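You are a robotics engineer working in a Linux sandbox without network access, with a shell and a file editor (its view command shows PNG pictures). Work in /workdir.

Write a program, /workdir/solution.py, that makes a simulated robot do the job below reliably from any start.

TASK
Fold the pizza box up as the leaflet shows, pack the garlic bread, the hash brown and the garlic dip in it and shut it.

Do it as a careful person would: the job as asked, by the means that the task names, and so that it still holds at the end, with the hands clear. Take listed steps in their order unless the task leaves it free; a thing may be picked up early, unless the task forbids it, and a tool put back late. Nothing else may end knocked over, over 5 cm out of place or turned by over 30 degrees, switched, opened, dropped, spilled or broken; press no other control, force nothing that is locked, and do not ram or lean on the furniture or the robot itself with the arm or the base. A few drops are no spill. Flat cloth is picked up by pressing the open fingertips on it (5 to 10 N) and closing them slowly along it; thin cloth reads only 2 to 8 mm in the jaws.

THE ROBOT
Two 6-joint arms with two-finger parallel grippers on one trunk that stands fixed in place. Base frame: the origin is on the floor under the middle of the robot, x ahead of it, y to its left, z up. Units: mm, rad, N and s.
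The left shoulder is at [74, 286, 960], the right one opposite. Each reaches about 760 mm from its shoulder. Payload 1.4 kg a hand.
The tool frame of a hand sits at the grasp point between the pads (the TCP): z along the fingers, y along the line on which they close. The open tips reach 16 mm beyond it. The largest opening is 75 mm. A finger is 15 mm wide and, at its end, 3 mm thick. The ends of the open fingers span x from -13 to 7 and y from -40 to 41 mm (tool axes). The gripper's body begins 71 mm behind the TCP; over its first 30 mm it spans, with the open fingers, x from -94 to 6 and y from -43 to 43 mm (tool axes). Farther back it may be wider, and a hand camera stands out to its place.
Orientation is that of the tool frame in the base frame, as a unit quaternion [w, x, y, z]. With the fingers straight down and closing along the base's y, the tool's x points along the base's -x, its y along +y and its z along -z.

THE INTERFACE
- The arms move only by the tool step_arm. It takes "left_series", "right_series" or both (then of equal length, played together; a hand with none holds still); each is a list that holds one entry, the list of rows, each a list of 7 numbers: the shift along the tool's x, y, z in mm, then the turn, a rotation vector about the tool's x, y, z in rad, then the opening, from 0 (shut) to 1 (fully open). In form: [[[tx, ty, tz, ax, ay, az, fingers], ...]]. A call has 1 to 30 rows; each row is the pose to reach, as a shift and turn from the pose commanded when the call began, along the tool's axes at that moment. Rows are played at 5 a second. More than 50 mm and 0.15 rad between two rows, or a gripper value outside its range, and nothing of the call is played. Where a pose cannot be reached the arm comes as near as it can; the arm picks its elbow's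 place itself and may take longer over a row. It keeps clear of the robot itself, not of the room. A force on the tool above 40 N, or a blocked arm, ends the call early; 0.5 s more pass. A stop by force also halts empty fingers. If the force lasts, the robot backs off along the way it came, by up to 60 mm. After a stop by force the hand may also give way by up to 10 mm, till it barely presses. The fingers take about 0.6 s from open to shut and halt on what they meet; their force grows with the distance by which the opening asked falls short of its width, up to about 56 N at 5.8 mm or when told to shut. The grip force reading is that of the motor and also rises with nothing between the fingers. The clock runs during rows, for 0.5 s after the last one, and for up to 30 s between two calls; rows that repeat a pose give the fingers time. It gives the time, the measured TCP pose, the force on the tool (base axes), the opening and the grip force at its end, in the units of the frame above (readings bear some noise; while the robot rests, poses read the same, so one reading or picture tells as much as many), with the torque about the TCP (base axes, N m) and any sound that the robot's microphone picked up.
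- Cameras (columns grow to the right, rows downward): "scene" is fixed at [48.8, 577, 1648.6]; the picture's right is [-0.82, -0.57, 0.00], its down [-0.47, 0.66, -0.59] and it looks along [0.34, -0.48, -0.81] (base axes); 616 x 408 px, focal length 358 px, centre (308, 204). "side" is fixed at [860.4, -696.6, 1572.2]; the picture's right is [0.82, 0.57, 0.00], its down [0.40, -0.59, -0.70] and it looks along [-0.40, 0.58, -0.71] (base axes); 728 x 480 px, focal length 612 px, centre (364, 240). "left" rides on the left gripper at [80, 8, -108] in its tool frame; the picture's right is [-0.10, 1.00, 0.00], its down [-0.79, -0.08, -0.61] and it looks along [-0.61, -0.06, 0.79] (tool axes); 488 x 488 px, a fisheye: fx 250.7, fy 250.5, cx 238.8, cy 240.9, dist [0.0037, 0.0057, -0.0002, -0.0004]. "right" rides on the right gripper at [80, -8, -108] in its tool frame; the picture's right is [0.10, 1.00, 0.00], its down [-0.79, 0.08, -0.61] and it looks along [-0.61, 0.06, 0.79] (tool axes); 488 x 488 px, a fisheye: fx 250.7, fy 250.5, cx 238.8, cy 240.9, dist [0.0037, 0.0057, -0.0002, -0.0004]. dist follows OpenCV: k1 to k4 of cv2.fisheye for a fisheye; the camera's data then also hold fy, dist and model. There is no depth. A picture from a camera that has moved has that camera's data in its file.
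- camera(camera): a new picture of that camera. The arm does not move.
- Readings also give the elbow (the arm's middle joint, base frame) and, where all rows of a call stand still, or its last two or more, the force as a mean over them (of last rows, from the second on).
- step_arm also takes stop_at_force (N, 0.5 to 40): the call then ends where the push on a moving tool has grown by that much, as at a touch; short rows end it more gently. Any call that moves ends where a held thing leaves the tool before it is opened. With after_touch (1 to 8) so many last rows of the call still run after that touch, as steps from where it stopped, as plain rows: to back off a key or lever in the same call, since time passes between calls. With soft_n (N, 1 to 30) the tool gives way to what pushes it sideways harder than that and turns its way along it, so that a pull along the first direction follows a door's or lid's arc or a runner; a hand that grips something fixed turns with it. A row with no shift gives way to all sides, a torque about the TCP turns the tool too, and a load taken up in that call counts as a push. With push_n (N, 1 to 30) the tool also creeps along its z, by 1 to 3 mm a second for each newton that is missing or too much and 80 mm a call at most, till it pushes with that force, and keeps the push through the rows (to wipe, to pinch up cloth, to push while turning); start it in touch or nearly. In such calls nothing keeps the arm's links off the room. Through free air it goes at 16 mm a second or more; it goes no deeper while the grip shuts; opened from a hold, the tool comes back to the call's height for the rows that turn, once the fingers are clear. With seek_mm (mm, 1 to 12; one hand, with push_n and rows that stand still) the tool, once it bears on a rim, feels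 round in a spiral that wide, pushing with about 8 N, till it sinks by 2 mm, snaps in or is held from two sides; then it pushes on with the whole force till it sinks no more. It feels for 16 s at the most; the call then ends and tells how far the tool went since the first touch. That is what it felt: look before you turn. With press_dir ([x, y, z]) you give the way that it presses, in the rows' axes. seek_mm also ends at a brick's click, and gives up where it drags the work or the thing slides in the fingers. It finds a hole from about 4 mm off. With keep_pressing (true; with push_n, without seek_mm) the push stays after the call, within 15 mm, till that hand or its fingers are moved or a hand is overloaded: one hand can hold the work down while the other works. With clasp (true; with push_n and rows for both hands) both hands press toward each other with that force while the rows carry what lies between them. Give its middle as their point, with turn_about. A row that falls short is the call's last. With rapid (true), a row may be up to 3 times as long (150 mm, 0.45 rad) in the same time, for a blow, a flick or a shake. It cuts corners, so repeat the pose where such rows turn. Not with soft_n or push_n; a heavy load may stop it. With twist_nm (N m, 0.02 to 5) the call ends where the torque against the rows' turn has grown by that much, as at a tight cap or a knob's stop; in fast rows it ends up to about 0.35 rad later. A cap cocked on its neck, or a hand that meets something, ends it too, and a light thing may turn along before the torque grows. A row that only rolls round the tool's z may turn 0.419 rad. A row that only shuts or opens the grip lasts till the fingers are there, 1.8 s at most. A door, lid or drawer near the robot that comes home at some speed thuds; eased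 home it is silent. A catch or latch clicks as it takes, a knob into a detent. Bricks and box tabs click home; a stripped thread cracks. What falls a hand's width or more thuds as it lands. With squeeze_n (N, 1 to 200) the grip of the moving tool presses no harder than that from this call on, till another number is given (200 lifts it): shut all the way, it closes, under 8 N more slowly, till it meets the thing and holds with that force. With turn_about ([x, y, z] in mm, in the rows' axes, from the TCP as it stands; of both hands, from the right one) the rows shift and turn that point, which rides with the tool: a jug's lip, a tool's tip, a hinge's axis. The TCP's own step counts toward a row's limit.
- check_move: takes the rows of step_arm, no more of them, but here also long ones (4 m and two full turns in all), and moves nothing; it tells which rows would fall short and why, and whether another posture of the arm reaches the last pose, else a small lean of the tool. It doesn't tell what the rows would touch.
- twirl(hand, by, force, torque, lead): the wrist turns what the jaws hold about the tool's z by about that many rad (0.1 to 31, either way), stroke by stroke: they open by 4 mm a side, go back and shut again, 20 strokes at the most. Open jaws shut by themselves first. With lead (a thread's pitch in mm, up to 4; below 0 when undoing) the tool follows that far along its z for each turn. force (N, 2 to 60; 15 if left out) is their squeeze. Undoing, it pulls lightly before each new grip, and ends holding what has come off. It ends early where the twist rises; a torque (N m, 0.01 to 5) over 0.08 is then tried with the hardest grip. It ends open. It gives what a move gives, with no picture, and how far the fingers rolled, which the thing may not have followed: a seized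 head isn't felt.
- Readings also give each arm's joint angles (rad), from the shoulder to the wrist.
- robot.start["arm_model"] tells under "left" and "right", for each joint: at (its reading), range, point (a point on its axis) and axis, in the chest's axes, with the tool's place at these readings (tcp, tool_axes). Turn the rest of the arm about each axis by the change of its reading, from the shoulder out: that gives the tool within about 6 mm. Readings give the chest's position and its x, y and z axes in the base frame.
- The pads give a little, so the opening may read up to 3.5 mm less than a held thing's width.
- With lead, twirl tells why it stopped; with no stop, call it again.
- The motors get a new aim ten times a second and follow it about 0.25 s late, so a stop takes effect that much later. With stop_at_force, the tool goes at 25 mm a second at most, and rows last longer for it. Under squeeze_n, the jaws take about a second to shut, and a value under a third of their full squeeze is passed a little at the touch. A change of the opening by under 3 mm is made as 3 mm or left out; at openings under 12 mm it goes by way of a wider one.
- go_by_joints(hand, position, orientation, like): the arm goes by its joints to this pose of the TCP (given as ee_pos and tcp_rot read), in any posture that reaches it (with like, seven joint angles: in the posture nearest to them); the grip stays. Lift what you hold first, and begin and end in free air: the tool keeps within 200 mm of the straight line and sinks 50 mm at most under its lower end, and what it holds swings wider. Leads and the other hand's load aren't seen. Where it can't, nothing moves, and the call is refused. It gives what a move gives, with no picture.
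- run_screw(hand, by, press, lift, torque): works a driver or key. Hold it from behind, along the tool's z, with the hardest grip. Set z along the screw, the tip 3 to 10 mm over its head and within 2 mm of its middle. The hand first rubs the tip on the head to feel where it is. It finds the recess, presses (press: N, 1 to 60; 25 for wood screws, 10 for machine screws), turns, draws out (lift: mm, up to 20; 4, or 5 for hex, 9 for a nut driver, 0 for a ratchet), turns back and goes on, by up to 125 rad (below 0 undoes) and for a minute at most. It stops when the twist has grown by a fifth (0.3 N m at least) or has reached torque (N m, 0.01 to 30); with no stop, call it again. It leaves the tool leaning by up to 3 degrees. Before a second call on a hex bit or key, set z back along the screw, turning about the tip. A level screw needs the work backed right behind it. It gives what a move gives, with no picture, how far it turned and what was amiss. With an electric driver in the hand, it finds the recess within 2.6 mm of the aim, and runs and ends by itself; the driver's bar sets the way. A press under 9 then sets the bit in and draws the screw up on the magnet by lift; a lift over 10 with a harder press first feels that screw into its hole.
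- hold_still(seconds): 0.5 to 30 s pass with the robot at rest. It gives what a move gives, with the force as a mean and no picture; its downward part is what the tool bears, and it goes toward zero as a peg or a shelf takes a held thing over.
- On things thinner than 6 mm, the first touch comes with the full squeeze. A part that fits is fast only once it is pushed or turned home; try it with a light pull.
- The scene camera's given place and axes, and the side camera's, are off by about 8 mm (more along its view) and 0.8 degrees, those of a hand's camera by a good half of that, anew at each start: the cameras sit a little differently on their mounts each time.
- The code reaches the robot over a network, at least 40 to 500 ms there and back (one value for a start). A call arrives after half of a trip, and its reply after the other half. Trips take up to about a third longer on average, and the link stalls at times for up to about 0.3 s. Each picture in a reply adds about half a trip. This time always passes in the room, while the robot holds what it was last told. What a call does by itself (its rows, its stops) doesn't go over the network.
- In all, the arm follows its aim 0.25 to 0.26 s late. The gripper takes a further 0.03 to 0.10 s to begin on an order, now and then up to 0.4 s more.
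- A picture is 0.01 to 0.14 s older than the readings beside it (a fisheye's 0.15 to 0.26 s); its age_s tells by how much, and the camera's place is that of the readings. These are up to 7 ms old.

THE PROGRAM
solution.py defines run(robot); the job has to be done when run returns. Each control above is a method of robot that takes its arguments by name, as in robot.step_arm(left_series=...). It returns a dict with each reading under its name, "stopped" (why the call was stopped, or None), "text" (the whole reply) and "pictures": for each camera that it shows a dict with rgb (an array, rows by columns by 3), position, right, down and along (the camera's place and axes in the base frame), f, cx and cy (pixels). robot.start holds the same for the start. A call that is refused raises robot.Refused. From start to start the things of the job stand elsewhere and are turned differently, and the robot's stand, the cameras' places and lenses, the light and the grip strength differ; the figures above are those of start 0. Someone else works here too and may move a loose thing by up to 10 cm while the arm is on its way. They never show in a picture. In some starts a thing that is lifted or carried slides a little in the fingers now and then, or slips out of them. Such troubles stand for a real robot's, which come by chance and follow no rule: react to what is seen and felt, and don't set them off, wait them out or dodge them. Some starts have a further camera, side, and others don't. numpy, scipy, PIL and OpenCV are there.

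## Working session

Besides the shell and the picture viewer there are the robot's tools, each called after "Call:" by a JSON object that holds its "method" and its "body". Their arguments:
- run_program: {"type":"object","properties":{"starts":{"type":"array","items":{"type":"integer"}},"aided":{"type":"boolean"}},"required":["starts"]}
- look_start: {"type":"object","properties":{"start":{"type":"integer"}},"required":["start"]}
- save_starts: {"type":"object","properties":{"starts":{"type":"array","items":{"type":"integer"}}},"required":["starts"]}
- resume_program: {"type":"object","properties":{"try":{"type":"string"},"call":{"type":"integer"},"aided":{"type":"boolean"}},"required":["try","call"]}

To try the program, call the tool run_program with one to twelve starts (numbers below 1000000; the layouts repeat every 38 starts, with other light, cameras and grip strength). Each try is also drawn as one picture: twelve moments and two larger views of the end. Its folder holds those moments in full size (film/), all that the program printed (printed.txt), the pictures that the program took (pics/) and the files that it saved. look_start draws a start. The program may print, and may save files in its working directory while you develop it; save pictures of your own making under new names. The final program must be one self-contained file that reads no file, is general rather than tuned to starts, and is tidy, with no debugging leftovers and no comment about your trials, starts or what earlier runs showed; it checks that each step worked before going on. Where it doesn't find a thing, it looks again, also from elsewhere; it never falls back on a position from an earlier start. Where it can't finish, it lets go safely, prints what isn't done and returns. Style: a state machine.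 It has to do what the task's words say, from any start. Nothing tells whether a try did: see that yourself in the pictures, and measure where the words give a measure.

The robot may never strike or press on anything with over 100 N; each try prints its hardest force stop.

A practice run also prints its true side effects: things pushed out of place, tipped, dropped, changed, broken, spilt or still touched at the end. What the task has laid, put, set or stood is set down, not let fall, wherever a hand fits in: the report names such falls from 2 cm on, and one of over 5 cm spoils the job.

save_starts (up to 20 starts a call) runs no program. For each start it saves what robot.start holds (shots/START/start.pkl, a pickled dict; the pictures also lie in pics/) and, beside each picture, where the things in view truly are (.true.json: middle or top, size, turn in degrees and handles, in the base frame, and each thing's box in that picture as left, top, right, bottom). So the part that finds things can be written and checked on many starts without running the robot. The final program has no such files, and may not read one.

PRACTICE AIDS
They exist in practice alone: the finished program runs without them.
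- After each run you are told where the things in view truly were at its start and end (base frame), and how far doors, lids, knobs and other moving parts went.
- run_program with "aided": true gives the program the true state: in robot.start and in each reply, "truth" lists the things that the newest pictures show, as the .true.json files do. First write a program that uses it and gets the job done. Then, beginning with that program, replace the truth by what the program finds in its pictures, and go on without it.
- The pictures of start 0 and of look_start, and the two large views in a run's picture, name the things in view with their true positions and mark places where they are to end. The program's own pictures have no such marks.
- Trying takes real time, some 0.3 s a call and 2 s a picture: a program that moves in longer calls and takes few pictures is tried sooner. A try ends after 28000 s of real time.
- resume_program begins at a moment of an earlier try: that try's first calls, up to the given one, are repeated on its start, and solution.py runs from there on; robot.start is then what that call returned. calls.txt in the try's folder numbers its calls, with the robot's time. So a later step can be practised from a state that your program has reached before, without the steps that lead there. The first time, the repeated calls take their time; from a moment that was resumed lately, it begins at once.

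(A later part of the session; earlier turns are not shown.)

```bash
cd /workdir; cat src/a_geometry.py src/b_box.py
```

```text
import itertools
import math
import re
from collections import Counter, namedtuple

import cv2
import numpy as np
from scipy.linalg import block_diag
from scipy.ndimage import gaussian_filter, map_coordinates, maximum_filter1d, uniform_filter1d
from scipy.optimize import least_squares
from scipy.spatial import ConvexHull, cKDTree
from scipy.spatial.transform import Rotation

X, Y, Z = np.eye(3)
HANDS = ('left', 'right')


# --------------------------------------------------------------------------
# Geometry (mm; poses are 4 x 4 matrices)
# --------------------------------------------------------------------------

def unit(v):
    v = np.asarray(v, float)
    return v / np.linalg.norm(v, axis=-1, keepdims=True)


def sind(degrees):
    return math.sin(math.radians(degrees))


def cosd(degrees):
    return math.cos(math.radians(degrees))


def rotation(vector):
    return cv2.Rodrigues(np.asarray(vector, float))[0]


def rotation_vector(matrix):
    return Rotation.from_matrix(matrix).as_rotvec()


def turn(axis, degrees):
    return rotation(unit(axis) * math.radians(degrees))


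def pose(position=(0, 0, 0), axes=None):
    result = np.eye(4)
    result[:3, 3] = position
    if axes is not None:
        result[:3, :3] = axes
    return result


def inverse(t):
    return pose(-t[:3, :3].T @ t[:3, 3], t[:3, :3].T)


def apply(t, points):
    return np.asarray(points, float) @ t[:3, :3].T + t[:3, 3]


def about(point, matrix):
    """The pose that turns space by `matrix` round `point`."""
    point = np.asarray(point, float)
    return pose(point - matrix @ point, matrix)


def tool_axes(along, camera_side):
    """Tool axes with the fingers pointing `along` and x (the camera) toward `camera_side`."""
    z = unit(along)
    x = unit(np.asarray(camera_side, float) - z * (z @ camera_side))
    return np.column_stack([x, np.cross(z, x), z])


def blend(a, b, share):
    """The pose that lies `share` of the way from a to b."""
    swing = rotation(rotation_vector(a[:3, :3].T @ b[:3, :3]) * share)
    return pose(a[:3, 3] + share * (b[:3, 3] - a[:3, 3]), a[:3, :3] @ swing)


def gap(a, b):
    """Distance (mm) and angle (rad) between two poses."""
    return (np.linalg.norm(a[:3, 3] - b[:3, 3]),
            np.linalg.norm(rotation_vector(a[:3, :3].T @ b[:3, :3])))


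def heading(t):
    return math.degrees(math.atan2(t[1, 0], t[0, 0]))


def backed(tool, distance):
    return tool @ pose([0, 0, -distance])


def raised(tool, height):
    return pose([0, 0, height]) @ tool


def lattice(xs, ys, zs):
    return np.stack(np.meshgrid(xs, ys, zs), -1).reshape(-1, 3).astype(float)


def shares(count):
    """So many even steps from 0 (left out) to 1."""
    return np.linspace(0, 1, math.ceil(max(count, 1)) + 1)[1:]


def mix(a, b, share):
    return a + (b - a) * min(share, 1)


# --------------------------------------------------------------------------
# The box.  Its frame has the origin under the middle of the floor, u across
# the blank, v toward the lid and z up.  "-" and "+" name the sign of u.
# --------------------------------------------------------------------------

CARD = 3.0
SIDE_U, SIDE_EDGE_U, EAR_V = 101.5, 149.7, 103.2
FRONT_V, TOP_V, INNER_V, INNER_EDGE_V = -106.5, -154.5, -161.2, -207.0
BACK_V, LID_V, FLAP_V, FLAP_EDGE_V = 106.9, 154.7, 358.2, 398.5
WING_U, WING_EDGE_U = 97.2, 137.5
WALL = SIDE_EDGE_U - SIDE_U
SIGNS = {'-': -1, '+': 1}


class Panel:
    """One stiff piece of the blank: its parent, the crease to it, and its cut edges."""

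    def __init__(self, parent, crease, cuts):
        self.parent = parent
        self.cuts = [np.array(cut, float) for cut in cuts]
        corners = np.vstack(self.cuts + ([crease] if crease else [])).astype(np.float32)
        self.hull = cv2.convexHull(corners)[:, 0].astype(float)
        self.middle = self.hull.mean(0)
        along = np.roll(self.hull, -1, 0) - self.hull
        self.normals = unit(np.column_stack([along[:, 1], -along[:, 0]]))
        self.offsets = (self.normals * self.hull).sum(1)
        self.crease = None
        if crease:
            self.crease = np.array([[*end, CARD / 2] for end in crease])
            self.axis = unit(self.crease[1] - self.crease[0])
            if np.cross(self.axis, np.r_[self.middle, 0] - self.crease[0])[2] < 0:
                self.axis = -self.axis


def mirrored(points, sign):
    return [(sign * u, v) for u, v in points]


def both(points):
    return [mirrored(points, -1), mirrored(points, 1)]


def across(half, v):
    return [(-half, v), (half, v)]


def blank_panels():
    corners = [(SIDE_U, FRONT_V), (SIDE_U, -EAR_V)], [(SIDE_U, EAR_V), (SIDE_U, BACK_V)]
    tab = [(98.5, INNER_V), (96, INNER_EDGE_V), (74, INNER_EDGE_V), (72.5, -210.2),
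           (40.5, -210.2), (39, INNER_EDGE_V), (0, INNER_EDGE_V)]
    panels = {
        'floor': Panel(None, None, both(corners[0]) + both(corners[1])),
        'front': Panel('floor', across(SIDE_U, FRONT_V), both([(103, FRONT_V), (103, TOP_V)])),
        'top': Panel('front', across(98.5, TOP_V), both([(98.5, TOP_V), (98.5, INNER_V)])),
        'inner': Panel('top', across(98.5, INNER_V), both(tab)),
        'back': Panel('floor', across(SIDE_U, BACK_V), both([(103, BACK_V), (103, LID_V)])),
        'lid': Panel('back', across(WING_U, LID_V),
                     both([(WING_U, LID_V), (WING_U, 161)]) + both([(WING_U, 352), (WING_U, FLAP_V)])),
        'flap': Panel('lid', across(93, FLAP_V), both([(93, FLAP_V), (81.5, FLAP_EDGE_V), (0, FLAP_EDGE_V)])),
    }
    wing = [(WING_U, 161), (108, 165), (118, 173), (127, 185), (WING_EDGE_U, 205),
            (WING_EDGE_U, 337), (WING_U, 352)]
    for end, sign in SIGNS.items():
        panels['side' + end] = Panel('floor', mirrored([(SIDE_U, -EAR_V), (SIDE_U, EAR_V)], sign),
                                     [mirrored([(SIDE_EDGE_U, -EAR_V), (SIDE_EDGE_U, EAR_V)], sign)])
        for name, way, tip in (('front ear', -1, 162.7), ('back ear', 1, 158.3)):
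            ear = [(105, way * EAR_V), (105, way * tip), (138.5, way * tip),
                   (148, way * (tip - 17)), (148, way * EAR_V)]
            panels[name + end] = Panel('side' + end, mirrored([ear[0], ear[-1]], sign), [mirrored(ear, sign)])
        panels['wing' + end] = Panel('lid', mirrored([wing[0], wing[-1]], sign), [mirrored(wing, sign)])
    return panels


PANELS = blank_panels()
SLOTS = both([(38, -97.8), (75, -97.8), (75, -102.2), (38, -102.2), (38, -97.8)])


def panel_pose(name, folds):
    """The pose that takes a panel's flat place to its folded place."""
    panel = PANELS[name]
    if panel.parent is None:
        return np.eye(4)
    return panel_pose(panel.parent, folds) @ about(panel.crease[0], turn(panel.axis, folds.get(name, 0)))


def panel_poses(folds):
    return {name: panel_pose(name, folds) for name in PANELS}


def first_hits(poses, eye, targets):
    """Where the lines from the eye to the targets meet each panel (0 eye, 1 target, inf never)."""
    hits = np.full((len(PANELS), len(targets)), np.inf)
    for row, (name, panel) in enumerate(PANELS.items()):
        back = inverse(poses[name])
        start = apply(back, eye)
        way = apply(back, targets) - start
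        with np.errstate(divide='ignore', invalid='ignore'):
            for face in (0, CARD):
                share = (face - start[2]) / way[:, 2]
                spot = start[:2] + share[:, None] * way[:, :2]
                inside = (share > 0) & (spot @ panel.normals.T <= panel.offsets).all(1)
                hits[row] = np.where(inside, np.minimum(share, hits[row]), hits[row])
    return hits


def line_marks(spacing=7.0):
    """Points along all cut edges and creases: panel, face, place, direction, outward normal.

    A crease shows on each face, -1 and 1; a cut edge, with face 0, shows where the card's outline is.
    """
    marks = []

    def add(name, a, b, face):
        length = np.linalg.norm(b - a)
        along = (b - a) / length
        normal = np.array([along[1], -along[0]])
        normal *= np.sign(normal @ (a - PANELS[name].middle))
        count = int((length - 3) / spacing + 0.4)
        for k in range(count):
            place = a + along * (1.5 + (length - 3) * (k + 0.5) / count)
            marks.append((list(PANELS).index(name), face, [*place, CARD / 2], [*along, 0], [*normal, 0]))

    for name, panel in PANELS.items():
        for cut in panel.cuts:
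            for a, b in zip(cut, cut[1:]):
                add(name, a, b, 0)
        for face in (-1, 1) if panel.parent else ():
            add(name, *panel.crease[:, :2], face)
    return [np.array(column) for column in zip(*marks)]


MARK_PANEL, MARK_FACE, MARK_PLACE, MARK_ALONG, MARK_OUT = line_marks()
```

```bash
cd /workdir; cat src/c_vision.py src/d_arm.py
```

```text
# --------------------------------------------------------------------------
# Pictures
# --------------------------------------------------------------------------

class Picture:
    """A picture with its lens; `eye` is the camera's pose (x right, y down, z along)."""

    def __init__(self, data, camera=None, angles=None):
        self.camera, self.angles = camera, angles
        self.rgb = np.asarray(data['rgb'], np.float32)
        axes = np.column_stack([data['right'], data['down'], data['along']])
        self.eye = pose(data['position'], Rotation.from_matrix(axes).as_matrix())
        self.focal = np.array([data['f'], data.get('fy', data['f'])])
        self.centre = np.array([data['cx'], data['cy']])
        self.dist = data['dist'] if data.get('model') == 'fisheye' else None
        smooth = gaussian_filter(self.rgb, (0.6, 0.6, 0))
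        red, blue = smooth[..., 0], smooth[..., 2]
        self.warmth = (red - blue) / (red + blue + 25)
        self.grey = smooth.mean(2) + 12
        self.light = np.log(self.grey)
        self.usable = np.zeros(self.light.shape, np.uint8)
        self.usable[4:-4, 4:-4] = 1
        if self.dist is not None:
            rows, columns = np.indices(self.usable.shape)
            self.usable[np.hypot(columns - self.centre[0], rows - self.centre[1]) > 1.06 * self.focal[0]] = 0

    def project(self, points):
        """Pixels of points given in the camera's frame."""
        side, depth = points[..., :2], points[..., 2:]
        if self.dist is None:
            return self.centre + self.focal * side / np.maximum(depth, 1e-3)
        radius = np.linalg.norm(side, axis=-1, keepdims=True) + 1e-9
        angle = np.minimum(np.arctan2(radius, depth), 1.7)
        bent = angle * (1 + sum(k * angle ** (2 * i + 2) for i, k in enumerate(self.dist)))
        return self.centre + self.focal * side * bent / radius

    def rays(self, pixels):
        """Unit directions, in the camera's frame, of pixels."""
        side = (np.asarray(pixels, float) - self.centre) / self.focal
        bent = np.linalg.norm(side, axis=-1, keepdims=True) + 1e-9
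        if self.dist is None:
            angle = np.arctan(bent)
        else:
            angle = bent
            for _ in range(5):
                angle = bent / (1 + sum(k * angle ** (2 * i + 2) for i, k in enumerate(self.dist)))
        return np.concatenate([side / bent * np.sin(angle), np.cos(angle)], -1)

    @staticmethod
    def read(layer, pixels, order=1):
        return map_coordinates(layer, [pixels[..., 1], pixels[..., 0]], order=order, mode='nearest')

    def sees(self, pixels):
        return self.read(self.usable, pixels, 0) > 0

    def hide(self, hulls):
        """Marks convex bodies, given in the camera's frame, as covering the picture."""
        cover = np.zeros_like(self.usable)
        for hull in hulls:
            share = np.linspace(0, 1, 5)[:, None, None, None]
            lines = self.project(hull[:, None] * share + hull[None] * (1 - share)).reshape(-1, 2)
            cv2.fillConvexPoly(cover, cv2.convexHull(np.clip(lines, -2000, 2000).astype(np.int32)), 1)
        self.usable[cv2.dilate(cover, np.ones((11, 11), np.uint8)) > 0] = 0


OUTLINE, OVERLAP, SCORE = 0, 1, 2
LINE_WEIGHTS = np.array([1.0, 0.5, 0.4])


def mark_places(folds, chosen, faces):
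    """Where the marks lie on these faces of the folded box, and their panels' axes.  Creases are mitred."""
    panels = MARK_PANEL[chosen]
    frames = np.array(list(panel_poses(folds).values()))[panels]
    mitres = np.tan(np.radians([min(folds.get(name, 0), 130) for name in PANELS]) / 2)[panels] * MARK_FACE[chosen]
    places = MARK_PLACE[chosen] + CARD / 2 * (faces[:, None] * Z - mitres[:, None] * MARK_OUT[chosen])
    return np.einsum('nij,nj->ni', frames[:, :3, :3], places) + frames[:, :3, 3], frames[:, :3, :3]


class Lines:
    """The box's lines as a picture should show them, from the camera pose `eye` in the box's frame.

    An OUTLINE has card on its inner side only, an OVERLAP on both, a SCORE is an unfolded crease.
    """

    def __init__(self, picture, eye, folds):
        poses, every, source = panel_poses(folds), np.arange(len(MARK_PANEL)), eye[:3, 3]
        middle, axes = mark_places(folds, every, 0 * every)
        along, out = (np.einsum('nij,nj->ni', axes, way) for way in (MARK_ALONG, MARK_OUT))
        sight, up, cut = unit(middle - source), axes[:, :, 2], MARK_FACE == 0
        aside = unit(np.cross(along, sight))
        aside *= np.sign((aside * out).sum(1))[:, None]
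        faces = np.where(cut, np.sign((up * aside).sum(1)), MARK_FACE)
        places = mark_places(folds, every, faces)[0]
        hits = first_hits(poses, source, places + 0.4 * np.where(cut[:, None], aside, unit(places - middle)))
        hits[MARK_PANEL[cut], every[cut]] = np.inf
        inner, outer, far = (np.isfinite(first_hits(poses, source, places + k * aside).min(0)) for k in (-2, 2, 5))
        aside[outer & ~inner] *= -1
        flat = ~cut & (np.array([abs(folds.get(name, 0)) for name in PANELS])[MARK_PANEL] < 20)
        kinds = np.where(inner != outer, OUTLINE, np.where(flat, SCORE, OVERLAP))
        into = inverse(eye)
        pixels = picture.project(apply(into, places))
        tangents = picture.project(apply(into, places + along)) - pixels
        normals = unit(tangents)[:, ::-1] * [1, -1]
        normals *= np.sign((normals * (picture.project(apply(into, places + aside)) - pixels)).sum(1))[:, None]
        keep = ((hits.min(0) > 1) & picture.sees(pixels) & (np.linalg.norm(tangents, axis=1) > 0.15) & (outer == far)
                & (inner | outer | cut) & ((kinds != SCORE) | (np.abs((up * sight).sum(1)) > 0.25)))
        self.chosen, self.faces, self.kinds = every[keep], faces[keep], kinds[keep]
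        self.pixels, self.normals = pixels[keep], normals[keep]

    def evidence(self, picture, reach):
        """How much each line shows (0 to 1) when moved along its normal, and those shifts in pixels."""
        shifts = np.arange(-reach - 3, reach + 3.01, 0.5)
        tangents = self.normals[:, ::-1] * [1, -1]
        grid = (self.pixels[:, None, None] + shifts[None, :, None, None] * self.normals[:, None, None]
                + np.array([-2., 0, 2])[None, None, :, None] * tangents[:, None, None])
        warmth, grey = (picture.read(layer, grid).mean(2) for layer in (picture.warmth, picture.grey))
        level = uniform_filter1d(grey, 21, axis=1)[:, 6:-6]
        step = np.abs(grey[:, 4:-8] - grey[:, 8:-4]) / level / 0.10
        tint = np.maximum(warmth[:, 4:-8] - warmth[:, 8:-4], 0) / 0.07
        outline = np.hypot(tint, 0.5 * step) * np.interp(warmth[:, :-12] - warmth[:, 12:], [0, 0.08], [0.15, 1])
        score = (np.minimum(grey[:, :-12], grey[:, 12:]) - grey[:, 6:-6]) / level / 0.04
        by_card, beyond = (side > picture.card_warmth - 0.1 for side in (warmth[:, :-12], warmth[:, 12:]))
        kinds = self.kinds[:, None]
        value = by_card * np.where(kinds == OUTLINE, outline, np.where(kinds == OVERLAP, step, score) * beyond)
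        value = np.maximum(value, 0) * picture.sees(grid[:, 6:-6, 1])
        return value / (1 + value), shifts[6:-6]

    def match(self, picture, reach):
        """How far along its normal each line is found, and its weight (0 if it is not)."""
        value, shifts = self.evidence(picture, reach)
        best = (value * (1 - 0.35 * (shifts / reach) ** 2)).argmax(1).clip(1, len(shifts) - 2)
        rows = np.arange(len(best))
        sharp = value / (1 - value)
        before, peak, after = (sharp[rows, best + k] for k in (-1, 0, 1))
        fine = 0.25 * (after - before) / np.maximum(2 * peak - before - after, 1e-6)
        found = (peak > 0.45) & (peak >= np.maximum(before, after))
        return shifts[best] + fine.clip(-0.5, 0.5), found * LINE_WEIGHTS[self.kinds]


def card_warmth(picture, eye, folds):
    """The card's colour in this picture, from where the box should lie."""
    poses = panel_poses(folds)
    spots = np.vstack([apply(poses[name], np.c_[0.8 * panel.hull + 0.2 * panel.middle, np.zeros(len(panel.hull))])
                       for name, panel in PANELS.items()] +
                      [[(u, v, CARD) for u in range(-80, 81, 20) for v in range(-80, 81, 20)]])
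    pixels = picture.project(apply(inverse(eye), spots))
    pixels = pixels[picture.sees(pixels)]
    return np.percentile(picture.read(picture.warmth, pixels), 70) if len(pixels) else 0.2


def shifted(eye, change, pivot):
    """The pose moved by three shifts (mm) and three turns (degrees) round the pivot."""
    return pose(change[:3]) @ about(pivot, rotation(np.radians(change[3:6]))) @ eye


def shift_between(eye, moved, pivot):
    move = moved @ inverse(eye)
    return np.r_[apply(move, pivot) - pivot, np.degrees(rotation_vector(move[:3, :3]))]


class Fit:
    """The camera's pose in the box's frame, and the folds, fitted to a picture.

    `spread` is the covariance of the guess, as `shifted` round the camera counts it; `doubts` are those
    of the folds.  Which lines show depends on the folds, so the fit is begun from several guesses.
    """

    ATTEMPTS = 5

    def __init__(self, picture, eye, spread, folds, doubts):
        self.picture, self.guess, self.given = picture, eye, folds
        self.prior = block_diag(spread, np.diag([doubts[name] ** 2 for name in folds]))
        self.root, self.chance = np.linalg.cholesky(self.prior), np.random.default_rng(0)
        self.change, self.covariance = np.zeros(len(self.prior)), self.prior
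        self.score, self.shown, self.found = -np.inf, np.zeros(len(PANELS)), np.zeros(len(PANELS))
        for attempt in range(self.ATTEMPTS):
            self.settle(self.root @ self.chance.normal(size=len(self.root)) if attempt % 2 else self.change)
        self.eye, self.folds = self.state(self.change)
        self.doubts = dict(zip(folds, np.sqrt(np.diag(self.covariance))[6:]))
        self.count, self.share = self.found.sum(), self.found.sum() / max(self.shown.sum(), 1)

    def state(self, change):
        folds = {name: angle + delta for (name, angle), delta in zip(self.given.items(), change[6:])}
        return shifted(self.guess, change, self.guess[:3, 3]), folds

    def offsets(self, lines, change):
        eye, folds = self.state(change)
        places = mark_places(folds, lines.chosen, lines.faces)[0]
        return ((self.picture.project(apply(inverse(eye), places)) - lines.pixels) * lines.normals).sum(1)

    def settle(self, change):
        """Fits from this change on, and keeps the result if it is the best so far."""
        for reach in (None, 4, 2.5, 2):
            lines = Lines(self.picture, *self.state(change))
            if len(lines.pixels) < 8:
                return
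            slopes = np.array([self.offsets(lines, change + 0.01 * e) / 0.01 for e in np.eye(len(change))]).T
            if reach is None:
                change = self.search(lines, slopes, change)
            else:
                change, covariance, agreement = self.refine(lines, slopes, change, reach)
        weights = LINE_WEIGHTS[lines.kinds]
        score = (agreement - 0.3) @ weights - 0.7 * np.square(np.linalg.solve(self.root, change)).sum()
        if score > self.score:
            self.score, self.change, self.covariance = score, change, covariance
            self.shown, self.found = (np.bincount(MARK_PANEL[lines.chosen], part, len(PANELS))
                                      for part in (weights, weights * agreement))

    def search(self, lines, slopes, change):
        """Tries many changes, ever closer round those that lay most lines on the picture's."""
        origin, slopes = slopes @ change, slopes @ self.root
        reach = int(np.clip(np.percentile(3 * np.linalg.norm(slopes, axis=1) + np.abs(origin), 85), 5, 60))
        value, shifts = lines.evidence(self.picture, reach)
        value = np.maximum(value - 0.15, 0) * LINE_WEIGHTS[lines.kinds][:, None]
        value[:, [0, -1]] = 0
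        tries = self.chance.normal(size=(3000, len(change))) * 1.2
        for blur in reach / np.array([7, 9, 12, 16, 24, 40, 60]):
            wide = gaussian_filter(maximum_filter1d(value, 1 + 2 * round(blur), axis=1), (0, blur + 1))
            index = np.rint((tries @ slopes.T - origin - shifts[0]) * 2).astype(int).clip(0, len(shifts) - 1)
            total = wide[np.arange(len(wide)), index].sum(1) - 0.15 * (tries ** 2).sum(1)
            best = tries[np.argsort(-total)[:50]]
            mixed = best[self.chance.integers(50, size=(3, 1200))]
            tries = np.vstack([best, mixed[0] + self.chance.uniform(0.1, 0.7, (1200, 1)) * (mixed[1] - mixed[2])])
        return self.root @ best[0]

    def refine(self, lines, slopes, change, reach):
        """Robust least squares: the new change, its covariance, and how well each line agrees (0 to 1)."""
        found, weight = lines.match(self.picture, reach)
        stiffness, step = np.linalg.inv(self.prior), np.zeros(len(change))
        for width in (reach, reach / 2, reach / 3, reach / 4, reach / 4):
            trust = weight / (1 + ((slopes @ step - found) / max(width, 0.8)) ** 2) ** 2
            information = slopes.T @ (slopes * trust[:, None]) + stiffness
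            step = np.linalg.solve(information, slopes.T @ (trust * found) - stiffness @ change)
        return change + step, np.linalg.inv(information), (weight > 0) / (1 + (slopes @ step - found) ** 4)


# --------------------------------------------------------------------------
# The arms
# --------------------------------------------------------------------------

JOINTS = [0, 1, 3, 4, 5, 6]
OPEN = 75.0
TIP = np.array([2.0, 0, 16.0])
JAW = 0.97                                                        # the opening read, for each mm between the pads
MOTOR_STIFFNESS = np.array([230, 330, 450, 12, 12, 11.0])        # N m a rad, seen in the readings
GEAR_GIVE = np.radians([0.04, 0.04, 0.02, 0.53, 0.7, 0.5])        # rad a N m, not seen in them


class Chain:
    """An arm's six joints: a swivel, three pitch joints, and two that cross in the wrist."""

    def __init__(self, model, chest):
        self.home = np.array(model['at'])[JOINTS]
        self.limits = np.array(model['range'])[JOINTS]
        self.points = np.array(model['point'])[JOINTS] + chest
        self.axes = unit(np.array(model['axis'])[JOINTS])
        self.tool = pose(np.array(model['tcp']) + chest,
                         Rotation.from_matrix(np.array(model['tool_axes']).T).as_matrix())
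        wrist = self.points[5] + self.axes[5] * (self.axes[5] @ (self.points[4] - self.points[5]))
        self.wrist = apply(inverse(self.tool), wrist)
        self.shoulder = np.linalg.norm((self.points[1] - self.points[0])[:2]), self.points[1, 2]
        self.links = np.linalg.norm(np.diff([*self.points[1:4], wrist], axis=0), axis=1)
        angles = self.shape(self.tool[None])[0][0]
        self.signs = np.sign([self.shape(self.forward(self.home + 0.05 * e)[None])[0][0][k] - angles[k]
                              for k, e in enumerate(np.eye(6))])
        self.zero = self.home - self.signs * angles

    def unfold(self, angles):
        """The tool's pose, and each joint's point and axis."""
        link, points, axes = np.eye(4), [], []
        for point, axis, change in zip(self.points, self.axes, angles - self.home):
            points.append(apply(link, point))
            axes.append(link[:3, :3] @ axis)
            link = link @ about(point, rotation(axis * change))
        return link @ self.tool, np.array(points), np.array(axes)

    def forward(self, angles):
        return self.unfold(angles)[0]

    def shape(self, tools):
        """For many tool poses: the joints' plain angles, and shoulder, elbow, neck and wrist."""
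        wrist = tools[:, :3, :3] @ self.wrist + tools[:, :3, 3]
        foot = self.points[0] * [1, 1, 0]
        out = unit((wrist - foot) * [1, 1, 0])
        side = np.cross(Z, out)
        along, camera = tools[:, :3, 2], tools[:, :3, 0]
        pitch = np.arctan2((along * out).sum(1), -along[:, 2])
        yaw = np.arcsin((along * side).sum(1).clip(-1, 1))
        ahead = np.cos(pitch)[:, None] * out + np.sin(pitch)[:, None] * Z
        roll = np.arctan2((np.cross(ahead, along) * camera).sum(1), -(ahead * camera).sum(1))
        neck = wrist + self.links[2] * np.cross(ahead, side)
        shoulder = foot + self.shoulder[0] * out + self.shoulder[1] * Z
        reach, rise = ((neck - shoulder) * out).sum(1), neck[:, 2] - shoulder[:, 2]
        upper, fore = self.links[:2]
        bend = np.arccos(((reach ** 2 + rise ** 2 - upper ** 2 - fore ** 2) / (2 * upper * fore)).clip(-1, 1))
        lift = np.arctan2(rise, reach) + np.arctan2(fore * np.sin(bend), upper + fore * np.cos(bend))
        elbow = shoulder + upper * (np.cos(lift)[:, None] * out + np.sin(lift)[:, None] * Z)
        angles = np.column_stack([np.arctan2(out[:, 1], out[:, 0]), lift, bend, pitch - lift + bend, yaw, roll])
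        return angles, np.stack([shoulder, elbow, neck, wrist], 1)

    def solve(self, tools):
        """The joint angles for many tool poses."""
        return self.zero + self.signs * self.shape(np.asarray(tools))[0]

    def sweep(self, start, goal):
        """The tool's pose at each share of a way on which all joints turn evenly."""
        a, b = self.solve([start, goal])
        return lambda share: self.forward(a + share * (b - a))

    def slack(self, angles):
        """How far (rad) the joints stay from their limits and the elbow from being straight."""
        return np.minimum(angles - self.limits[:, 0] - [0, 0, 0.3, 0, 0.3, 0],
                          self.limits[:, 1] - angles - [0, 0, 0.22, 0, 0.3, 0]).min()

    def torques(self, angles, load):
        """On each joint (N m): from the arm's weight, and from a load (force, moment round the TCP)."""
        tool, points, axes = self.unfold(angles)
        middles = [(points[1] + points[2]) / 2, (points[2] + points[3]) / 2, (points[3] + points[4]) / 2,
                   points[5], apply(tool, [-42, 0, -95])]
        weights = np.triu(np.ones((6, 5)), -1) * [12.8, 9.8, 4.4, 3.9, 6.9]
        levers = (weights[..., None] * (np.array(middles)[None] - points[:, None])).sum(1)
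        return ((np.cross(levers, -Z) * axes).sum(1) / 1000,
                ((np.cross(tool[:3, 3] - points, load[:3]) / 1000 + load[3:]) * axes).sum(1))


FINGER_PROFILE = [(16, -8, 2.0), (0, -23, 4.6), (-11, -30, 6.5), (-30, -46, 14.5), (-50, -80, 23), (-66, -92, 25)]


def finger_offset(width):
    return width / JAW / 2


def hand_hulls(width):
    """Convex pieces of a hand in its tool frame: two fingers, the rail, the motor, the camera's rod."""
    hulls = []
    for sign in (-1, 1):
        finger = np.array([(x, sign * (finger_offset(width) + y), z) for z, back, thick in FINGER_PROFILE
                           for x in (6.0, back) for y in (0, thick)])
        hulls += [finger[:12], finger[8:]]
    for xs, ys, zs in (((-94, 8), (-46, 46), (-92, -62)), ((-76, -12), (-32, 32), (-165, -92)),
                       ((-12, 98), (-18, 18), (-124, -92))):
        hulls.append(np.array([(x, y, z) for x in xs for y in ys for z in zs], float))
    return hulls


def finger_outline():
    """Points on the open fingers' outline as their camera sees it: place, direction, outside, weight."""
    marks = []
    edges = [((6, 1.76, 16), (6, 6.5, -11), Y, 8, 1), ((6, 6.5, -11), (6, 22.6, -50), Y, 10, 1),
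             ((6, 0, 16), (6, 1.76, 16), Z, 1, 4),
             ((-10.1, 0, 16), (-23.2, 0, 0), -Y, 6, 1), ((-23.2, 0, 0), (-42.2, 0, -30), -Y, 8, 1)]
    for flip in ([1, -1, 1], [1, 1, 1]):
        for a, b, outside, count, weight in edges:
            a, b = (np.array([a, b]) + finger_offset(OPEN) * Y) * flip
            marks += [(a + (b - a) * (k + 1) / (count + 1), unit(b - a), outside * flip, weight)
                      for k in range(count)]
    return [np.array(column) for column in zip(*marks)]


def remounted(mount, change):
    return mount @ pose(change[:3], rotation(np.radians(change[3:])))


def fit_mount(picture, mount):
    """How a hand's camera sits off its given place, from the open fingers: change, covariance, or None."""
    places, along, outside, weights = finger_outline()
    spread = np.array([5, 5, 5, 0.3, 0.3, 0.3])

    def pixels(change, points=places):
        return picture.project(apply(inverse(remounted(mount, change)), points))

    change = np.zeros(6)
    normals = unit(pixels(change, places + along) - pixels(change))[:, ::-1] * [1, -1]
    normals *= np.sign((normals * (pixels(change, places + outside) - pixels(change))).sum(1))[:, None]
    rise = np.dstack(np.gradient(gaussian_filter(picture.light, 1.0))[::-1])
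    tries = np.mgrid[-15:16, -15:16, -18:19:3].reshape(3, -1).T
    spots = np.rint(picture.project(apply(inverse(mount), places) - tries[:, None])).astype(int)
    change[:3] = tries[((rise[spots[..., 1], spots[..., 0]] * normals).sum(2).clip(0, 0.15) @ weights).argmax()]
    grey = gaussian_filter(picture.rgb.mean(2), 0.6)
    for reach in (3, 2, 1.5):
        shifts = np.arange(-reach - 1, reach + 1.01, 0.25)
        values = picture.read(grey, pixels(change)[:, None] + shifts[:, None] * normals[:, None])
        steps = values[:, 8:] - values[:, :-8]
        peaks = np.maximum(steps - 0.6 * steps.max(1, keepdims=True), 0) + 1e-9
        found = pixels(change) + (peaks @ shifts[4:-4] / peaks.sum(1))[:, None] * normals
        trust = np.sqrt(weights) * (steps.max(1) > 8) / 0.4
        fit = least_squares(lambda x: np.r_[((pixels(x) - found) * normals).sum(1) * trust, x / spread],
                            change, loss='soft_l1')
        change = fit.x
    if np.mean((np.abs(fit.fun[:-6]) < 2) & (trust > 0)) < 0.75:
        return None
    return change, np.linalg.inv(fit.jac.T @ fit.jac) + np.diag([0.4, 0.1, 1.0, 0, 0, 0])
```

```bash
cd /workdir; cat src/e_belief.py src/f_robot.py src/g_space.py src/h_survey.py
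```

```text
# --------------------------------------------------------------------------
# What is known: the box's place and folds, and the errors of arms and cameras
# --------------------------------------------------------------------------

TABLE = 740.0
NO_LOAD = np.zeros(6)


def placed(x, y, yaw, tilt=0.0, roll=0.0, rise=0.0):
    """The box's pose on the table; with a tilt, it stands on its front edge."""
    return pose([x, y, TABLE + rise + (CARD / 2 - FRONT_V) * sind(tilt)], turn(Z, yaw) @ turn(X, tilt) @ turn(Y, roll))


def place_of(box):
    """The inverse of `placed`, with the yaw between -270 and 90."""
    yaw, tilt, roll = Rotation.from_matrix(box[:3, :3]).as_euler('ZXY', degrees=True)
    place = np.array([*box[:2, 3], (yaw + 270) % 360 - 270, tilt, roll, 0])
    place[5] = box[2, 3] - placed(*place)[2, 3]
    return place


class Belief:
    """A Kalman filter.  The table's top is the reference; all else is measured against the box on it."""

    ARM = [8, 8, 8, 1, 1, 1.5, 1, 1, 2.5, 2.5, 2.5]        # the foot's shift and tilt, the joints' offsets
    MOUNT = [5, 5, 5, 0.3, 0.3, 0.3]
    FIXED = [10, 10, 14, 0.8, 0.8, 0.8]
    SPREADS = {'box': [0] * 6, 'left arm': ARM, 'right arm': ARM, 'left': MOUNT, 'right': MOUNT,
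               'scene': FIXED, 'side': FIXED}
    NOISE = np.diag(np.square([0.6, 0.6, 0.6, 0.12, 0.12, 0.12]))

    def __init__(self, chains):
        self.chains = chains
        ends = np.cumsum([len(spread) for spread in self.SPREADS.values()])
        self.parts = {name: slice(end - len(spread), end) for (name, spread), end in zip(self.SPREADS.items(), ends)}
        self.state = np.zeros(ends[-1])
        self.covariance = np.diag(np.concatenate(list(self.SPREADS.values())) ** 2)
        self.folds = dict.fromkeys(list(PANELS)[1:], 0.0)
        self.doubts = dict.fromkeys(self.folds, 0.2)

    def part(self, name, state=None):
        return (self.state if state is None else state)[self.parts[name]]

    def reset(self, name, values, covariance):
        part = self.parts[name]
        self.state[part] = values
        self.covariance[part, :] = self.covariance[:, part] = 0
        self.covariance[part, part] = covariance

    def loosen(self, name, spread):
        part = self.parts[name]
        self.covariance[part, part] += np.diag(np.square(spread, dtype=float))

    def expect_box(self, place, spread=8.0):
        """Takes the box to be about at (x, y, yaw), flat, or in a hand at (x, y, yaw, tilt, roll, rise)."""
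        held = len(place) > 3
        self.reset('box', [*place, 0, 0, 0][:6], np.diag(np.square([spread, spread, spread / 4, *[2.0 * held] * 3])))

    def expect_folds(self, folds, doubt=5.0):
        self.folds = {**self.folds, **folds}
        self.doubts.update(dict.fromkeys(folds, doubt))

    def place(self):
        return self.part('box')[:3].copy()

    def box(self, state=None):
        return placed(*self.part('box', state))

    def foot(self, hand, state=None):
        errors = self.part(hand + ' arm', state)
        return shifted(np.eye(4), np.r_[errors[:5], 0], self.chains[hand].points[0])

    def joint_errors(self, hand, angles, load, state=None):
        sag = GEAR_GIVE * sum(self.chains[hand].torques(angles, load))
        return np.radians(self.part(hand + ' arm', state)[5:]) + sag

    def truly(self, hand, angles, load=NO_LOAD, state=None):
        """The pose that takes what is read at these joint angles to where it truly is."""
        chain = self.chains[hand]
        bent = chain.forward(angles + self.joint_errors(hand, angles, load, state))
        return self.foot(hand, state) @ bent @ inverse(chain.forward(angles))

    def order(self, hand, tool, push=NO_LOAD):
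        """The pose to command, so that the tool is truly at `tool` while it exerts the load `push`."""
        chain = self.chains[hand]
        angles = chain.solve([inverse(self.foot(hand)) @ tool])[0]
        give = chain.torques(angles, push)[1] / MOTOR_STIFFNESS
        return chain.forward(angles - self.joint_errors(hand, angles, -push) + give)

    def slack(self, hand, tool):
        chain = self.chains[hand]
        return chain.slack(chain.solve([inverse(self.foot(hand)) @ tool])[0] - np.radians(self.part(hand + ' arm')[5:]))

    def camera(self, picture, state=None):
        """Where the camera truly was."""
        eye = remounted(picture.eye, self.part(picture.camera, state))
        if picture.camera in HANDS:
            eye = self.truly(picture.camera, picture.angles, state=state) @ eye
        return eye

    def slopes(self, measure, names):
        now = measure(self.state)
        slopes = np.zeros((len(now), len(self.state)))
        for name in names:
            for k in range(self.parts[name].start, self.parts[name].stop):
                slopes[:, k] = (measure(self.state + 0.01 * np.eye(len(self.state))[k]) - now) / 0.01
        return slopes

    def fit(self, picture, folds):
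        """Fits the box to a picture, beginning at these folds; `accept` then takes the result over."""
        def eye(state=None):
            return inverse(self.box(state)) @ self.camera(picture, state)

        guess = eye()
        slopes = self.slopes(lambda state: shift_between(guess, eye(state), guess[:3, 3]),
                             ['box', picture.camera] + [picture.camera + ' arm'] * (picture.camera in HANDS))
        spread = slopes @ self.covariance @ slopes.T + self.NOISE
        picture.card_warmth = card_warmth(picture, guess, folds)
        fit = Fit(picture, guess, spread, folds, self.doubts)
        fit.gain = self.covariance @ slopes.T @ np.linalg.inv(spread)
        fit.learnt = spread - fit.covariance[:6, :6]
        return fit

    def accept(self, fit):
        self.state += fit.gain @ fit.change[:6]
        self.covariance -= fit.gain @ fit.learnt @ fit.gain.T
        self.covariance = (self.covariance + self.covariance.T) / 2
        self.folds = fit.folds
        self.doubts = {name: max(doubt, np.clip(abs(self.folds[name]) / 4, 0.2, 2.0)) for name, doubt in fit.doubts.items()}


# --------------------------------------------------------------------------
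# Moving the arms
# --------------------------------------------------------------------------

class Failed(Exception):
    """A step did not work."""


def at_tip(point, axes, tip=TIP):
    """The tool pose with these axes whose fingertip is at the point."""
    return pose(np.asarray(point, float) - axes @ tip, axes)


class Stop:
    """A true tool pose on a hand's way.

    The joints are soft, so the command leads by as much as makes the point `tip` exert the force `push`.
    The way there takes `rows` rows or more, of `pace` mm at most; it is straight, or a `swing` of the joints.
    """

    def __init__(self, tool, opening=None, push=(0, 0, 0), tip=TIP, rows=1, pace=46, swing=False):
        self.tool, self.opening, self.push, self.tip = tool, opening, np.asarray(push, float), tip
        self.rows, self.pace, self.swing = rows, pace, swing


def read_pose(reply, hand):
    w, x, y, z = reply[hand + '_tcp_rot']
    return pose(reply[hand + '_ee_pos'], Rotation.from_quat([x, y, z, w]).as_matrix())


class Body:
    """The robot, moved in true places by way of the belief."""

    def __init__(self, robot):
        self.robot, self.reply = robot, robot.start
        start = robot.start
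        self.chains = {hand: Chain(start['arm_model'][hand], np.array(start['chest position'])) for hand in HANDS}
        self.belief = Belief(self.chains)
        self.commands = {hand: read_pose(start, hand) for hand in HANDS}
        self.openings = {hand: start[hand + '_gripper_width'] for hand in HANDS}
        self.barred = {hand: [] for hand in HANDS}        # poses that an arm has refused to reach
        self.clicks = 0

    def angles(self, hand):
        return np.array(self.reply[hand + '_joint angles'])[JOINTS]

    def width(self, hand):
        return self.reply[hand + '_gripper_width']

    def load(self, hand):
        return np.r_[self.reply[hand + '_force'], self.reply[hand + '_moment']]

    def tool(self, hand):
        return self.belief.truly(hand, self.angles(hand), self.load(hand)) @ read_pose(self.reply, hand)

    def note(self, reply):
        self.reply = reply
        self.clicks += reply['text'].count('click')

    def wait(self, seconds):
        self.note(self.robot.hold_still(seconds=seconds))

    def play(self, hand, commands, openings, gripping=True, **options):
        """Sends commanded poses, one a row.  Unless `gripping`, it is no fault if the jaws lose touch."""
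        while commands:
            steps = [inverse(self.commands[hand]) @ command for command in commands[:30]]
            rows = [[*step[:3, 3].tolist(), *rotation_vector(step[:3, :3]).tolist(), float(np.clip(width / OPEN, 0, 1))]
                    for step, width in zip(steps, openings)]
            self.note(self.robot.step_arm(**{hand + '_series': [rows]}, **options))
            short = [line for line in self.reply['text'].split('\n') if 'out of reach' in line]
            trouble = self.reply['stopped'] or ''.join(short)
            row = re.search(r'row (\d+)', trouble)
            done = int(row.group(1)) if row else len(rows)
            reached, self.openings[hand] = commands[done - 1], openings[done - 1]
            self.commands[hand] = read_pose(self.reply, hand) if trouble else reached
            commands, openings = commands[done:], openings[done:]
            if short:
                self.barred[hand].append(reached)
            if trouble and (gripping or 'held thing left' not in trouble):
                raise Failed(f'the {hand} arm stopped: {trouble}')
            if trouble:
                commands = [blend(self.commands[hand], reached, share) for share in shares(3)] + commands
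                openings = [self.openings[hand]] * 3 + openings

    def trace(self, hand, stops, **options):
        """Goes from one Stop to the next."""
        chain, commands, openings = self.chains[hand], [self.commands[hand]], [self.openings[hand]]
        for stop in stops:
            load = np.r_[stop.push, np.cross(stop.tool[:3, :3] @ stop.tip, stop.push) / 1000]
            start, goal = commands[-1], self.belief.order(hand, stop.tool, load)
            way = chain.sweep(start, goal) if stop.swing else lambda share: blend(start, goal, share)
            fine = [way(share) for share in np.linspace(0, 1, 7)]
            longest = (np.array([gap(a, b) for a, b in zip(fine, fine[1:])]) / [stop.pace, 0.135]).max()
            count = max(stop.rows, math.ceil(6 * longest))
            commands += [way(share) for share in shares(count)]
            openings += [openings[-1] if stop.opening is None else stop.opening] * count
        self.play(hand, commands[1:], openings[1:], **options)

    def expect_width(self, hand, low, high, what):
        if not low < self.width(hand) < high:
            raise Failed(f'the {hand} hand does not hold the {what} (opening {self.width(hand):.0f} mm)')


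# --------------------------------------------------------------------------
# Room for the hands and the box.  Whatever stands above the table is a cloud of points.
# --------------------------------------------------------------------------

def post(x, y, radius, low, high):
    return np.array([(x + radius * cosd(a), y + radius * sind(a), z)
                     for a in range(0, 360, 30) for z in np.arange(low, high + 1, 20)])


SHELF_FRONT, SHELF_END, SHELF_LOW, SHELF_HIGH = 174, 425, 790, 862        # the beam that carries the arms
SHELF_LENGTH = np.linspace(-SHELF_END, SHELF_END, 71)
TRUNK = np.vstack([lattice([SHELF_FRONT], SHELF_LENGTH, np.linspace(SHELF_LOW, SHELF_HIGH, 3)),
                   lattice(np.arange(60, SHELF_FRONT, 20), SHELF_LENGTH[::2], [SHELF_HIGH]),
                   post(60, 300, 74, 860, 1000), post(60, -300, 74, 860, 1000), post(-40, 0, 45, 860, 1400)])

LEAFLET_FACE = turn(Y, 30)
LEAFLET = lattice([0], np.linspace(-225, 225, 24), np.linspace(0, 310, 17)) @ LEAFLET_FACE.T - 12 * X
BOARD_TOP = TABLE + 10
BOARD = lattice(np.linspace(-145, 145, 16), np.linspace(-108, 108, 12), [BOARD_TOP - TABLE])

Food = namedtuple('Food', 'length width height squareness hues saturation slot')
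FOODS = {'garlic bread': Food(104, 49, 21, 2.6, (70, 92), 0.36, (42, 5)),
         'hash brown': Food(76, 48, 18, 4.5, (48, 71), 0.56, (-42, 42)),
         'garlic dip': Food(53, 53, 28, 2.0, (115, 175), 0.07, (-42, -40))}


def food_outline(food, grown=0.0):
    round_ = np.array([(cosd(a), sind(a)) for a in range(0, 360, 12)])
    half = np.array([food.length, food.width]) / 2 + grown
    return np.c_[half * round_ / np.linalg.norm(round_, food.squareness, axis=1, keepdims=True), np.zeros(len(round_))]


def food_cloud(food, at):
    rings = ((0, food.height / 3), (0, food.height), (-12, food.height))
    return apply(at, np.vstack([food_outline(food, grown) + height * Z for grown, height in rings]))


def panel_points(panel, spacing):
    ring = np.vstack([np.linspace(a, b, 1 + math.ceil(np.linalg.norm(b - a) / 6))[:-1]
                      for a, b in zip(panel.hull, np.roll(panel.hull, -1, 0))])
    low, high = panel.hull.min(0), panel.hull.max(0)
    inner = lattice(np.arange(low[0], high[0], spacing), np.arange(low[1], high[1], spacing), [0])[:, :2]
    inner = inner[(inner @ panel.normals.T < panel.offsets - 2).all(1)]
    return np.c_[np.vstack([ring, inner]), np.full(len(ring) + len(inner), CARD / 2)]


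PANEL_POINTS = {name: panel_points(panel, 16) for name, panel in PANELS.items()}


def box_cloud(box, folds, without=()):
    return np.vstack([box[:3, 3]] + [apply(box @ panel_pose(name, folds), points)
                                     for name, points in PANEL_POINTS.items() if name not in without])


class Room:
    """What stands round the box: the table's edge, the leaflet, the board, and the food on it."""

    def __init__(self):
        self.edge, self.leaflet, self.board, self.foods = SHELF_FRONT, None, None, {}
        self.update()

    def update(self):
        self.fixed = np.vstack([TRUNK] + [apply(at, cloud) for at, cloud in ((self.leaflet, LEAFLET), (self.board, BOARD))
                                          if at is not None])
        self.cloud = self.without(None)
        self.tree = cKDTree(self.cloud)

    def without(self, food):
        return np.vstack([self.fixed] + [food_cloud(FOODS[name], at) for name, at in self.foods.items() if name != food])

    def box_margin(self, box, folds, held):
        """How far the box stays from all else and, unless it is held, from toppling off the table."""
        cloud = box_cloud(box, folds)
        free = self.tree.query(cloud[::2], distance_upper_bound=40)[0].min() - 14
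        return free if held else min(free, cloud[:, 0].mean() - self.edge - 40)


FINGER_PLANES = [ConvexHull(hull).equations for hull in hand_hulls(0)[2:4]]
BODY_PLANES = [ConvexHull(hull).equations for hull in hand_hulls(0)[4:]]
BODY_CORNERS = np.vstack(hand_hulls(0)[4:])
WRIST_BLOCKS = np.array([[(-34, -34, -32), (96, 34, 52)], [(-42, -44, 30), (42, 44, 112)]], float)


def wrist_pose(chain, tool):
    _, _, neck, wrist = chain.shape(tool[None])[1][0]
    side, up = unit(np.cross(Z, wrist - chain.points[0])), unit(neck - wrist)
    return pose(wrist, np.column_stack([np.cross(side, up), side, up]))


def arm_hulls(chain, tool, width):
    """Convex pieces of a whole arm, in the base frame."""
    _, elbow, neck, _ = chain.shape(tool[None])[1][0]
    ball = 38 * np.vstack([np.eye(3), -np.eye(3)])
    return ([apply(tool, hull) for hull in hand_hulls(width)]
            + [apply(wrist_pose(chain, tool), lattice(*block.T)) for block in WRIST_BLOCKS]
            + [np.vstack([elbow + ball, neck + ball])])


def filled(hulls):
    """Points all through convex pieces."""
    return np.vstack([mix(a, b, share) for hull in hulls for a, b in itertools.combinations(hull, 2)
                      for share in (0, 0.33, 0.67, 1)])


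def clearance(chain, tool, width, cloud):
    """How far (mm, up to 40) a hand and its wrist stay from the cloud, and all but the fingers from the table."""
    wrist = wrist_pose(chain, tool)
    cloud = cloud[cloud[:, 2] > TABLE + CARD]
    points = apply(inverse(wrist), cloud)
    room = min(40.0, apply(tool, BODY_CORNERS)[:, 2].min() - TABLE - CARD, wrist[2, 3] - TABLE - 45,
               *(np.maximum(low - points, points - high).max(1).min() for low, high in WRIST_BLOCKS))
    points = apply(inverse(tool), cloud)
    points = points[(np.abs(points - [0, 0, -75]) < [140, 105, 132]).all(1)]
    if len(points):
        folded = np.c_[points[:, 0], np.abs(points[:, 1]) - finger_offset(width), points[:, 2]]
        for planes, spots in [(p, folded) for p in FINGER_PLANES] + [(p, points) for p in BODY_PLANES]:
            room = min(room, (spots @ planes[:, :3].T + planes[:, 3]).max(1).min())
    return room


# --------------------------------------------------------------------------
# Finding things.  A view is a picture with its camera's pose in the base frame.
# --------------------------------------------------------------------------

def seen(view, layer, points):
    """A layer's values at points of the room, and whether the picture shows them."""
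    picture, eye = view
    points = apply(inverse(eye), points)
    pixels = picture.project(points)
    return picture.read(layer, pixels), picture.sees(pixels) & (points[..., 2] > 0)


def coloured(picture, hues, least, most=np.inf):
    """1 where a picture has a hue (degrees) and a saturation within these bounds, -1 where it has not."""
    tint = -np.diff(np.log(gaussian_filter(picture.rgb, (0.6, 0.6, 0)) + 12), axis=2)
    greys = tint[(picture.grey > 60) & (np.linalg.norm(tint, axis=2) < 0.2)]
    tint -= np.median(greys, 0) if len(greys) else 0
    hue, saturation = np.degrees(np.arctan2(tint[..., 1], tint[..., 0])) % 360, np.linalg.norm(tint, axis=2)
    within = (hues[0] < hue) & (hue < hues[1]) & (least < saturation) & (saturation < most)
    return gaussian_filter(np.where(within, 1.0, -1.0), 0.7)


def brownness(picture):
    return coloured(picture, (35, 85), 0.14, 0.62)


def find_pattern(views, layers, inside, outside, middle, reach, step=(18, 18, 6)):
    """The (x, y, yaw) within `reach` of `middle` that lays the points `inside` on the layers, and not those `outside`.

    Also gives how well they agree, from -1 to 1, in the view that shows them best.
    """
    points, step = np.vstack([inside, outside]), np.array(step, float)
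    weights = np.r_[np.full(len(inside), 0.5 / len(inside)), np.full(len(outside), -0.5 / len(outside))]
    for _ in range(3):
        xs, ys, yaws = (m + s * np.arange(-(r // s), r // s + 1) for m, r, s in zip(middle, reach, step))
        shifts = lattice(xs, ys, [TABLE])
        scores = np.array([[np.prod(seen(view, layer, shifts[:, None] + points @ turn(Z, yaw).T), 0) @ weights
                            for view, layer in zip(views, layers)] for yaw in yaws])
        turned, moved = np.unravel_index(scores.sum(1).argmax(), (len(yaws), len(shifts)))
        middle, reach, step = [*shifts[moved, :2], yaws[turned]], np.minimum(1.4 * step, reach), step / 3
    return np.array(middle), scores[turned, :, moved].max()


def find_box(view, folds, middle, reach):
    """Looks for the box's silhouette."""
    eye = apply(inverse(placed(*middle)), view[1][:3, 3])
    chosen = np.flatnonzero(MARK_FACE <= 0)[::3]
    rim, axes = mark_places(folds, chosen, 0 * chosen)
    aside = unit(np.cross(np.einsum('nij,nj->ni', axes, MARK_ALONG[chosen]), rim - eye))
    points = np.vstack([rim + k * aside for k in (-14, 14)])
    on_card = np.isfinite(first_hits(panel_poses(folds), eye, points).min(0))
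    return find_pattern([view], [brownness(view[0])], points[on_card][::2], points[~on_card], middle, reach)


def find_food(view, food, foot, middle, reach):
    """Looks for the outline of a food that stands at the height `foot`; gives its pose and the agreement."""
    layer = coloured(view[0], food.hues, food.saturation)
    level = (foot - TABLE + food.height * (0.6 if food.squareness > 4 else 1)) * Z
    inside, outside = (np.vstack([food_outline(food, grown)[k % 2::2] for k, grown in enumerate(rings)]) + level
                       for rings in ((-14, -7, -3), (2, 6, 12)))
    place, score = find_pattern([view], [layer], inside, outside, [*middle, 0],
                                (reach, reach, 90 * (food.length > food.width)), (12, 12, 18))
    return pose([*place[:2], foot], turn(Z, place[2])), score


DRAWINGS = [(a, h) for a in (-152, -54, 49, 153) for h in (134, 221)] + [(-100, 45), (102, 45)]


def find_leaflet(views):
    """Looks for the leaflet's drawings and the paper between them; gives the middle of its foot."""
    brown = [(0, a + da, h + dh) for a, h in DRAWINGS for da, dh in ((-17, 0), (17, 0), (0, 7), (0, -9))]
    plain = ([(0, a, h) for a in (-200, -102, 0, 102, 200) for h in (100, 165, 180, 255)]
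             + [(0, a, h) for a in (-180, -30, 0, 25, 185) for h in (15, 45, 75)]
             + [(0, a, h) for a in (-152, -52, 52, 152) for h in (93, 183, 270)])
    return find_pattern(views, [brownness(picture) for picture, _ in views],
                        brown @ LEAFLET_FACE.T, plain @ LEAFLET_FACE.T, (700, 150, 0), (220, 330, 36))


def find_table_edge(views, limit):
    """The x of the table's front edge: the farthest long line short of `limit` in the table's plane."""
    xs, ys = np.arange(130, 400, 2.0), np.arange(-280, 600, 8.0)
    points = lattice(xs, ys, [TABLE]).reshape(len(ys), len(xs), 3)
    strength = np.zeros(len(xs))
    for view in views:
        light, shown = seen(view, view[0].light, points)
        shown &= seen(view, brownness(view[0]), points)[0] < 0
        eye = view[1][:3, 3]
        for height in (SHELF_LOW, SHELF_HIGH):
            spots = points + (eye - points) * (height - TABLE) / (eye[2] - TABLE)
            shown &= (spots[..., 0] > SHELF_FRONT + 8) | (np.abs(spots[..., 1]) > SHELF_END + 15)
        clear = maximum_filter1d(~shown, 11, 1, mode='constant', cval=1) == 0
        steps = (np.roll(light, -3, 1) - np.roll(light, 3, 1)) * clear * (xs < limit)
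        strength += np.abs(np.median(steps.reshape(-1, 10, len(xs)), 1)).clip(0, 0.2).mean(0) / len(views)
    return xs[strength >= 0.7 * strength.max()].max() - 3 if strength.max() > 0.025 else SHELF_FRONT, strength.max()
```

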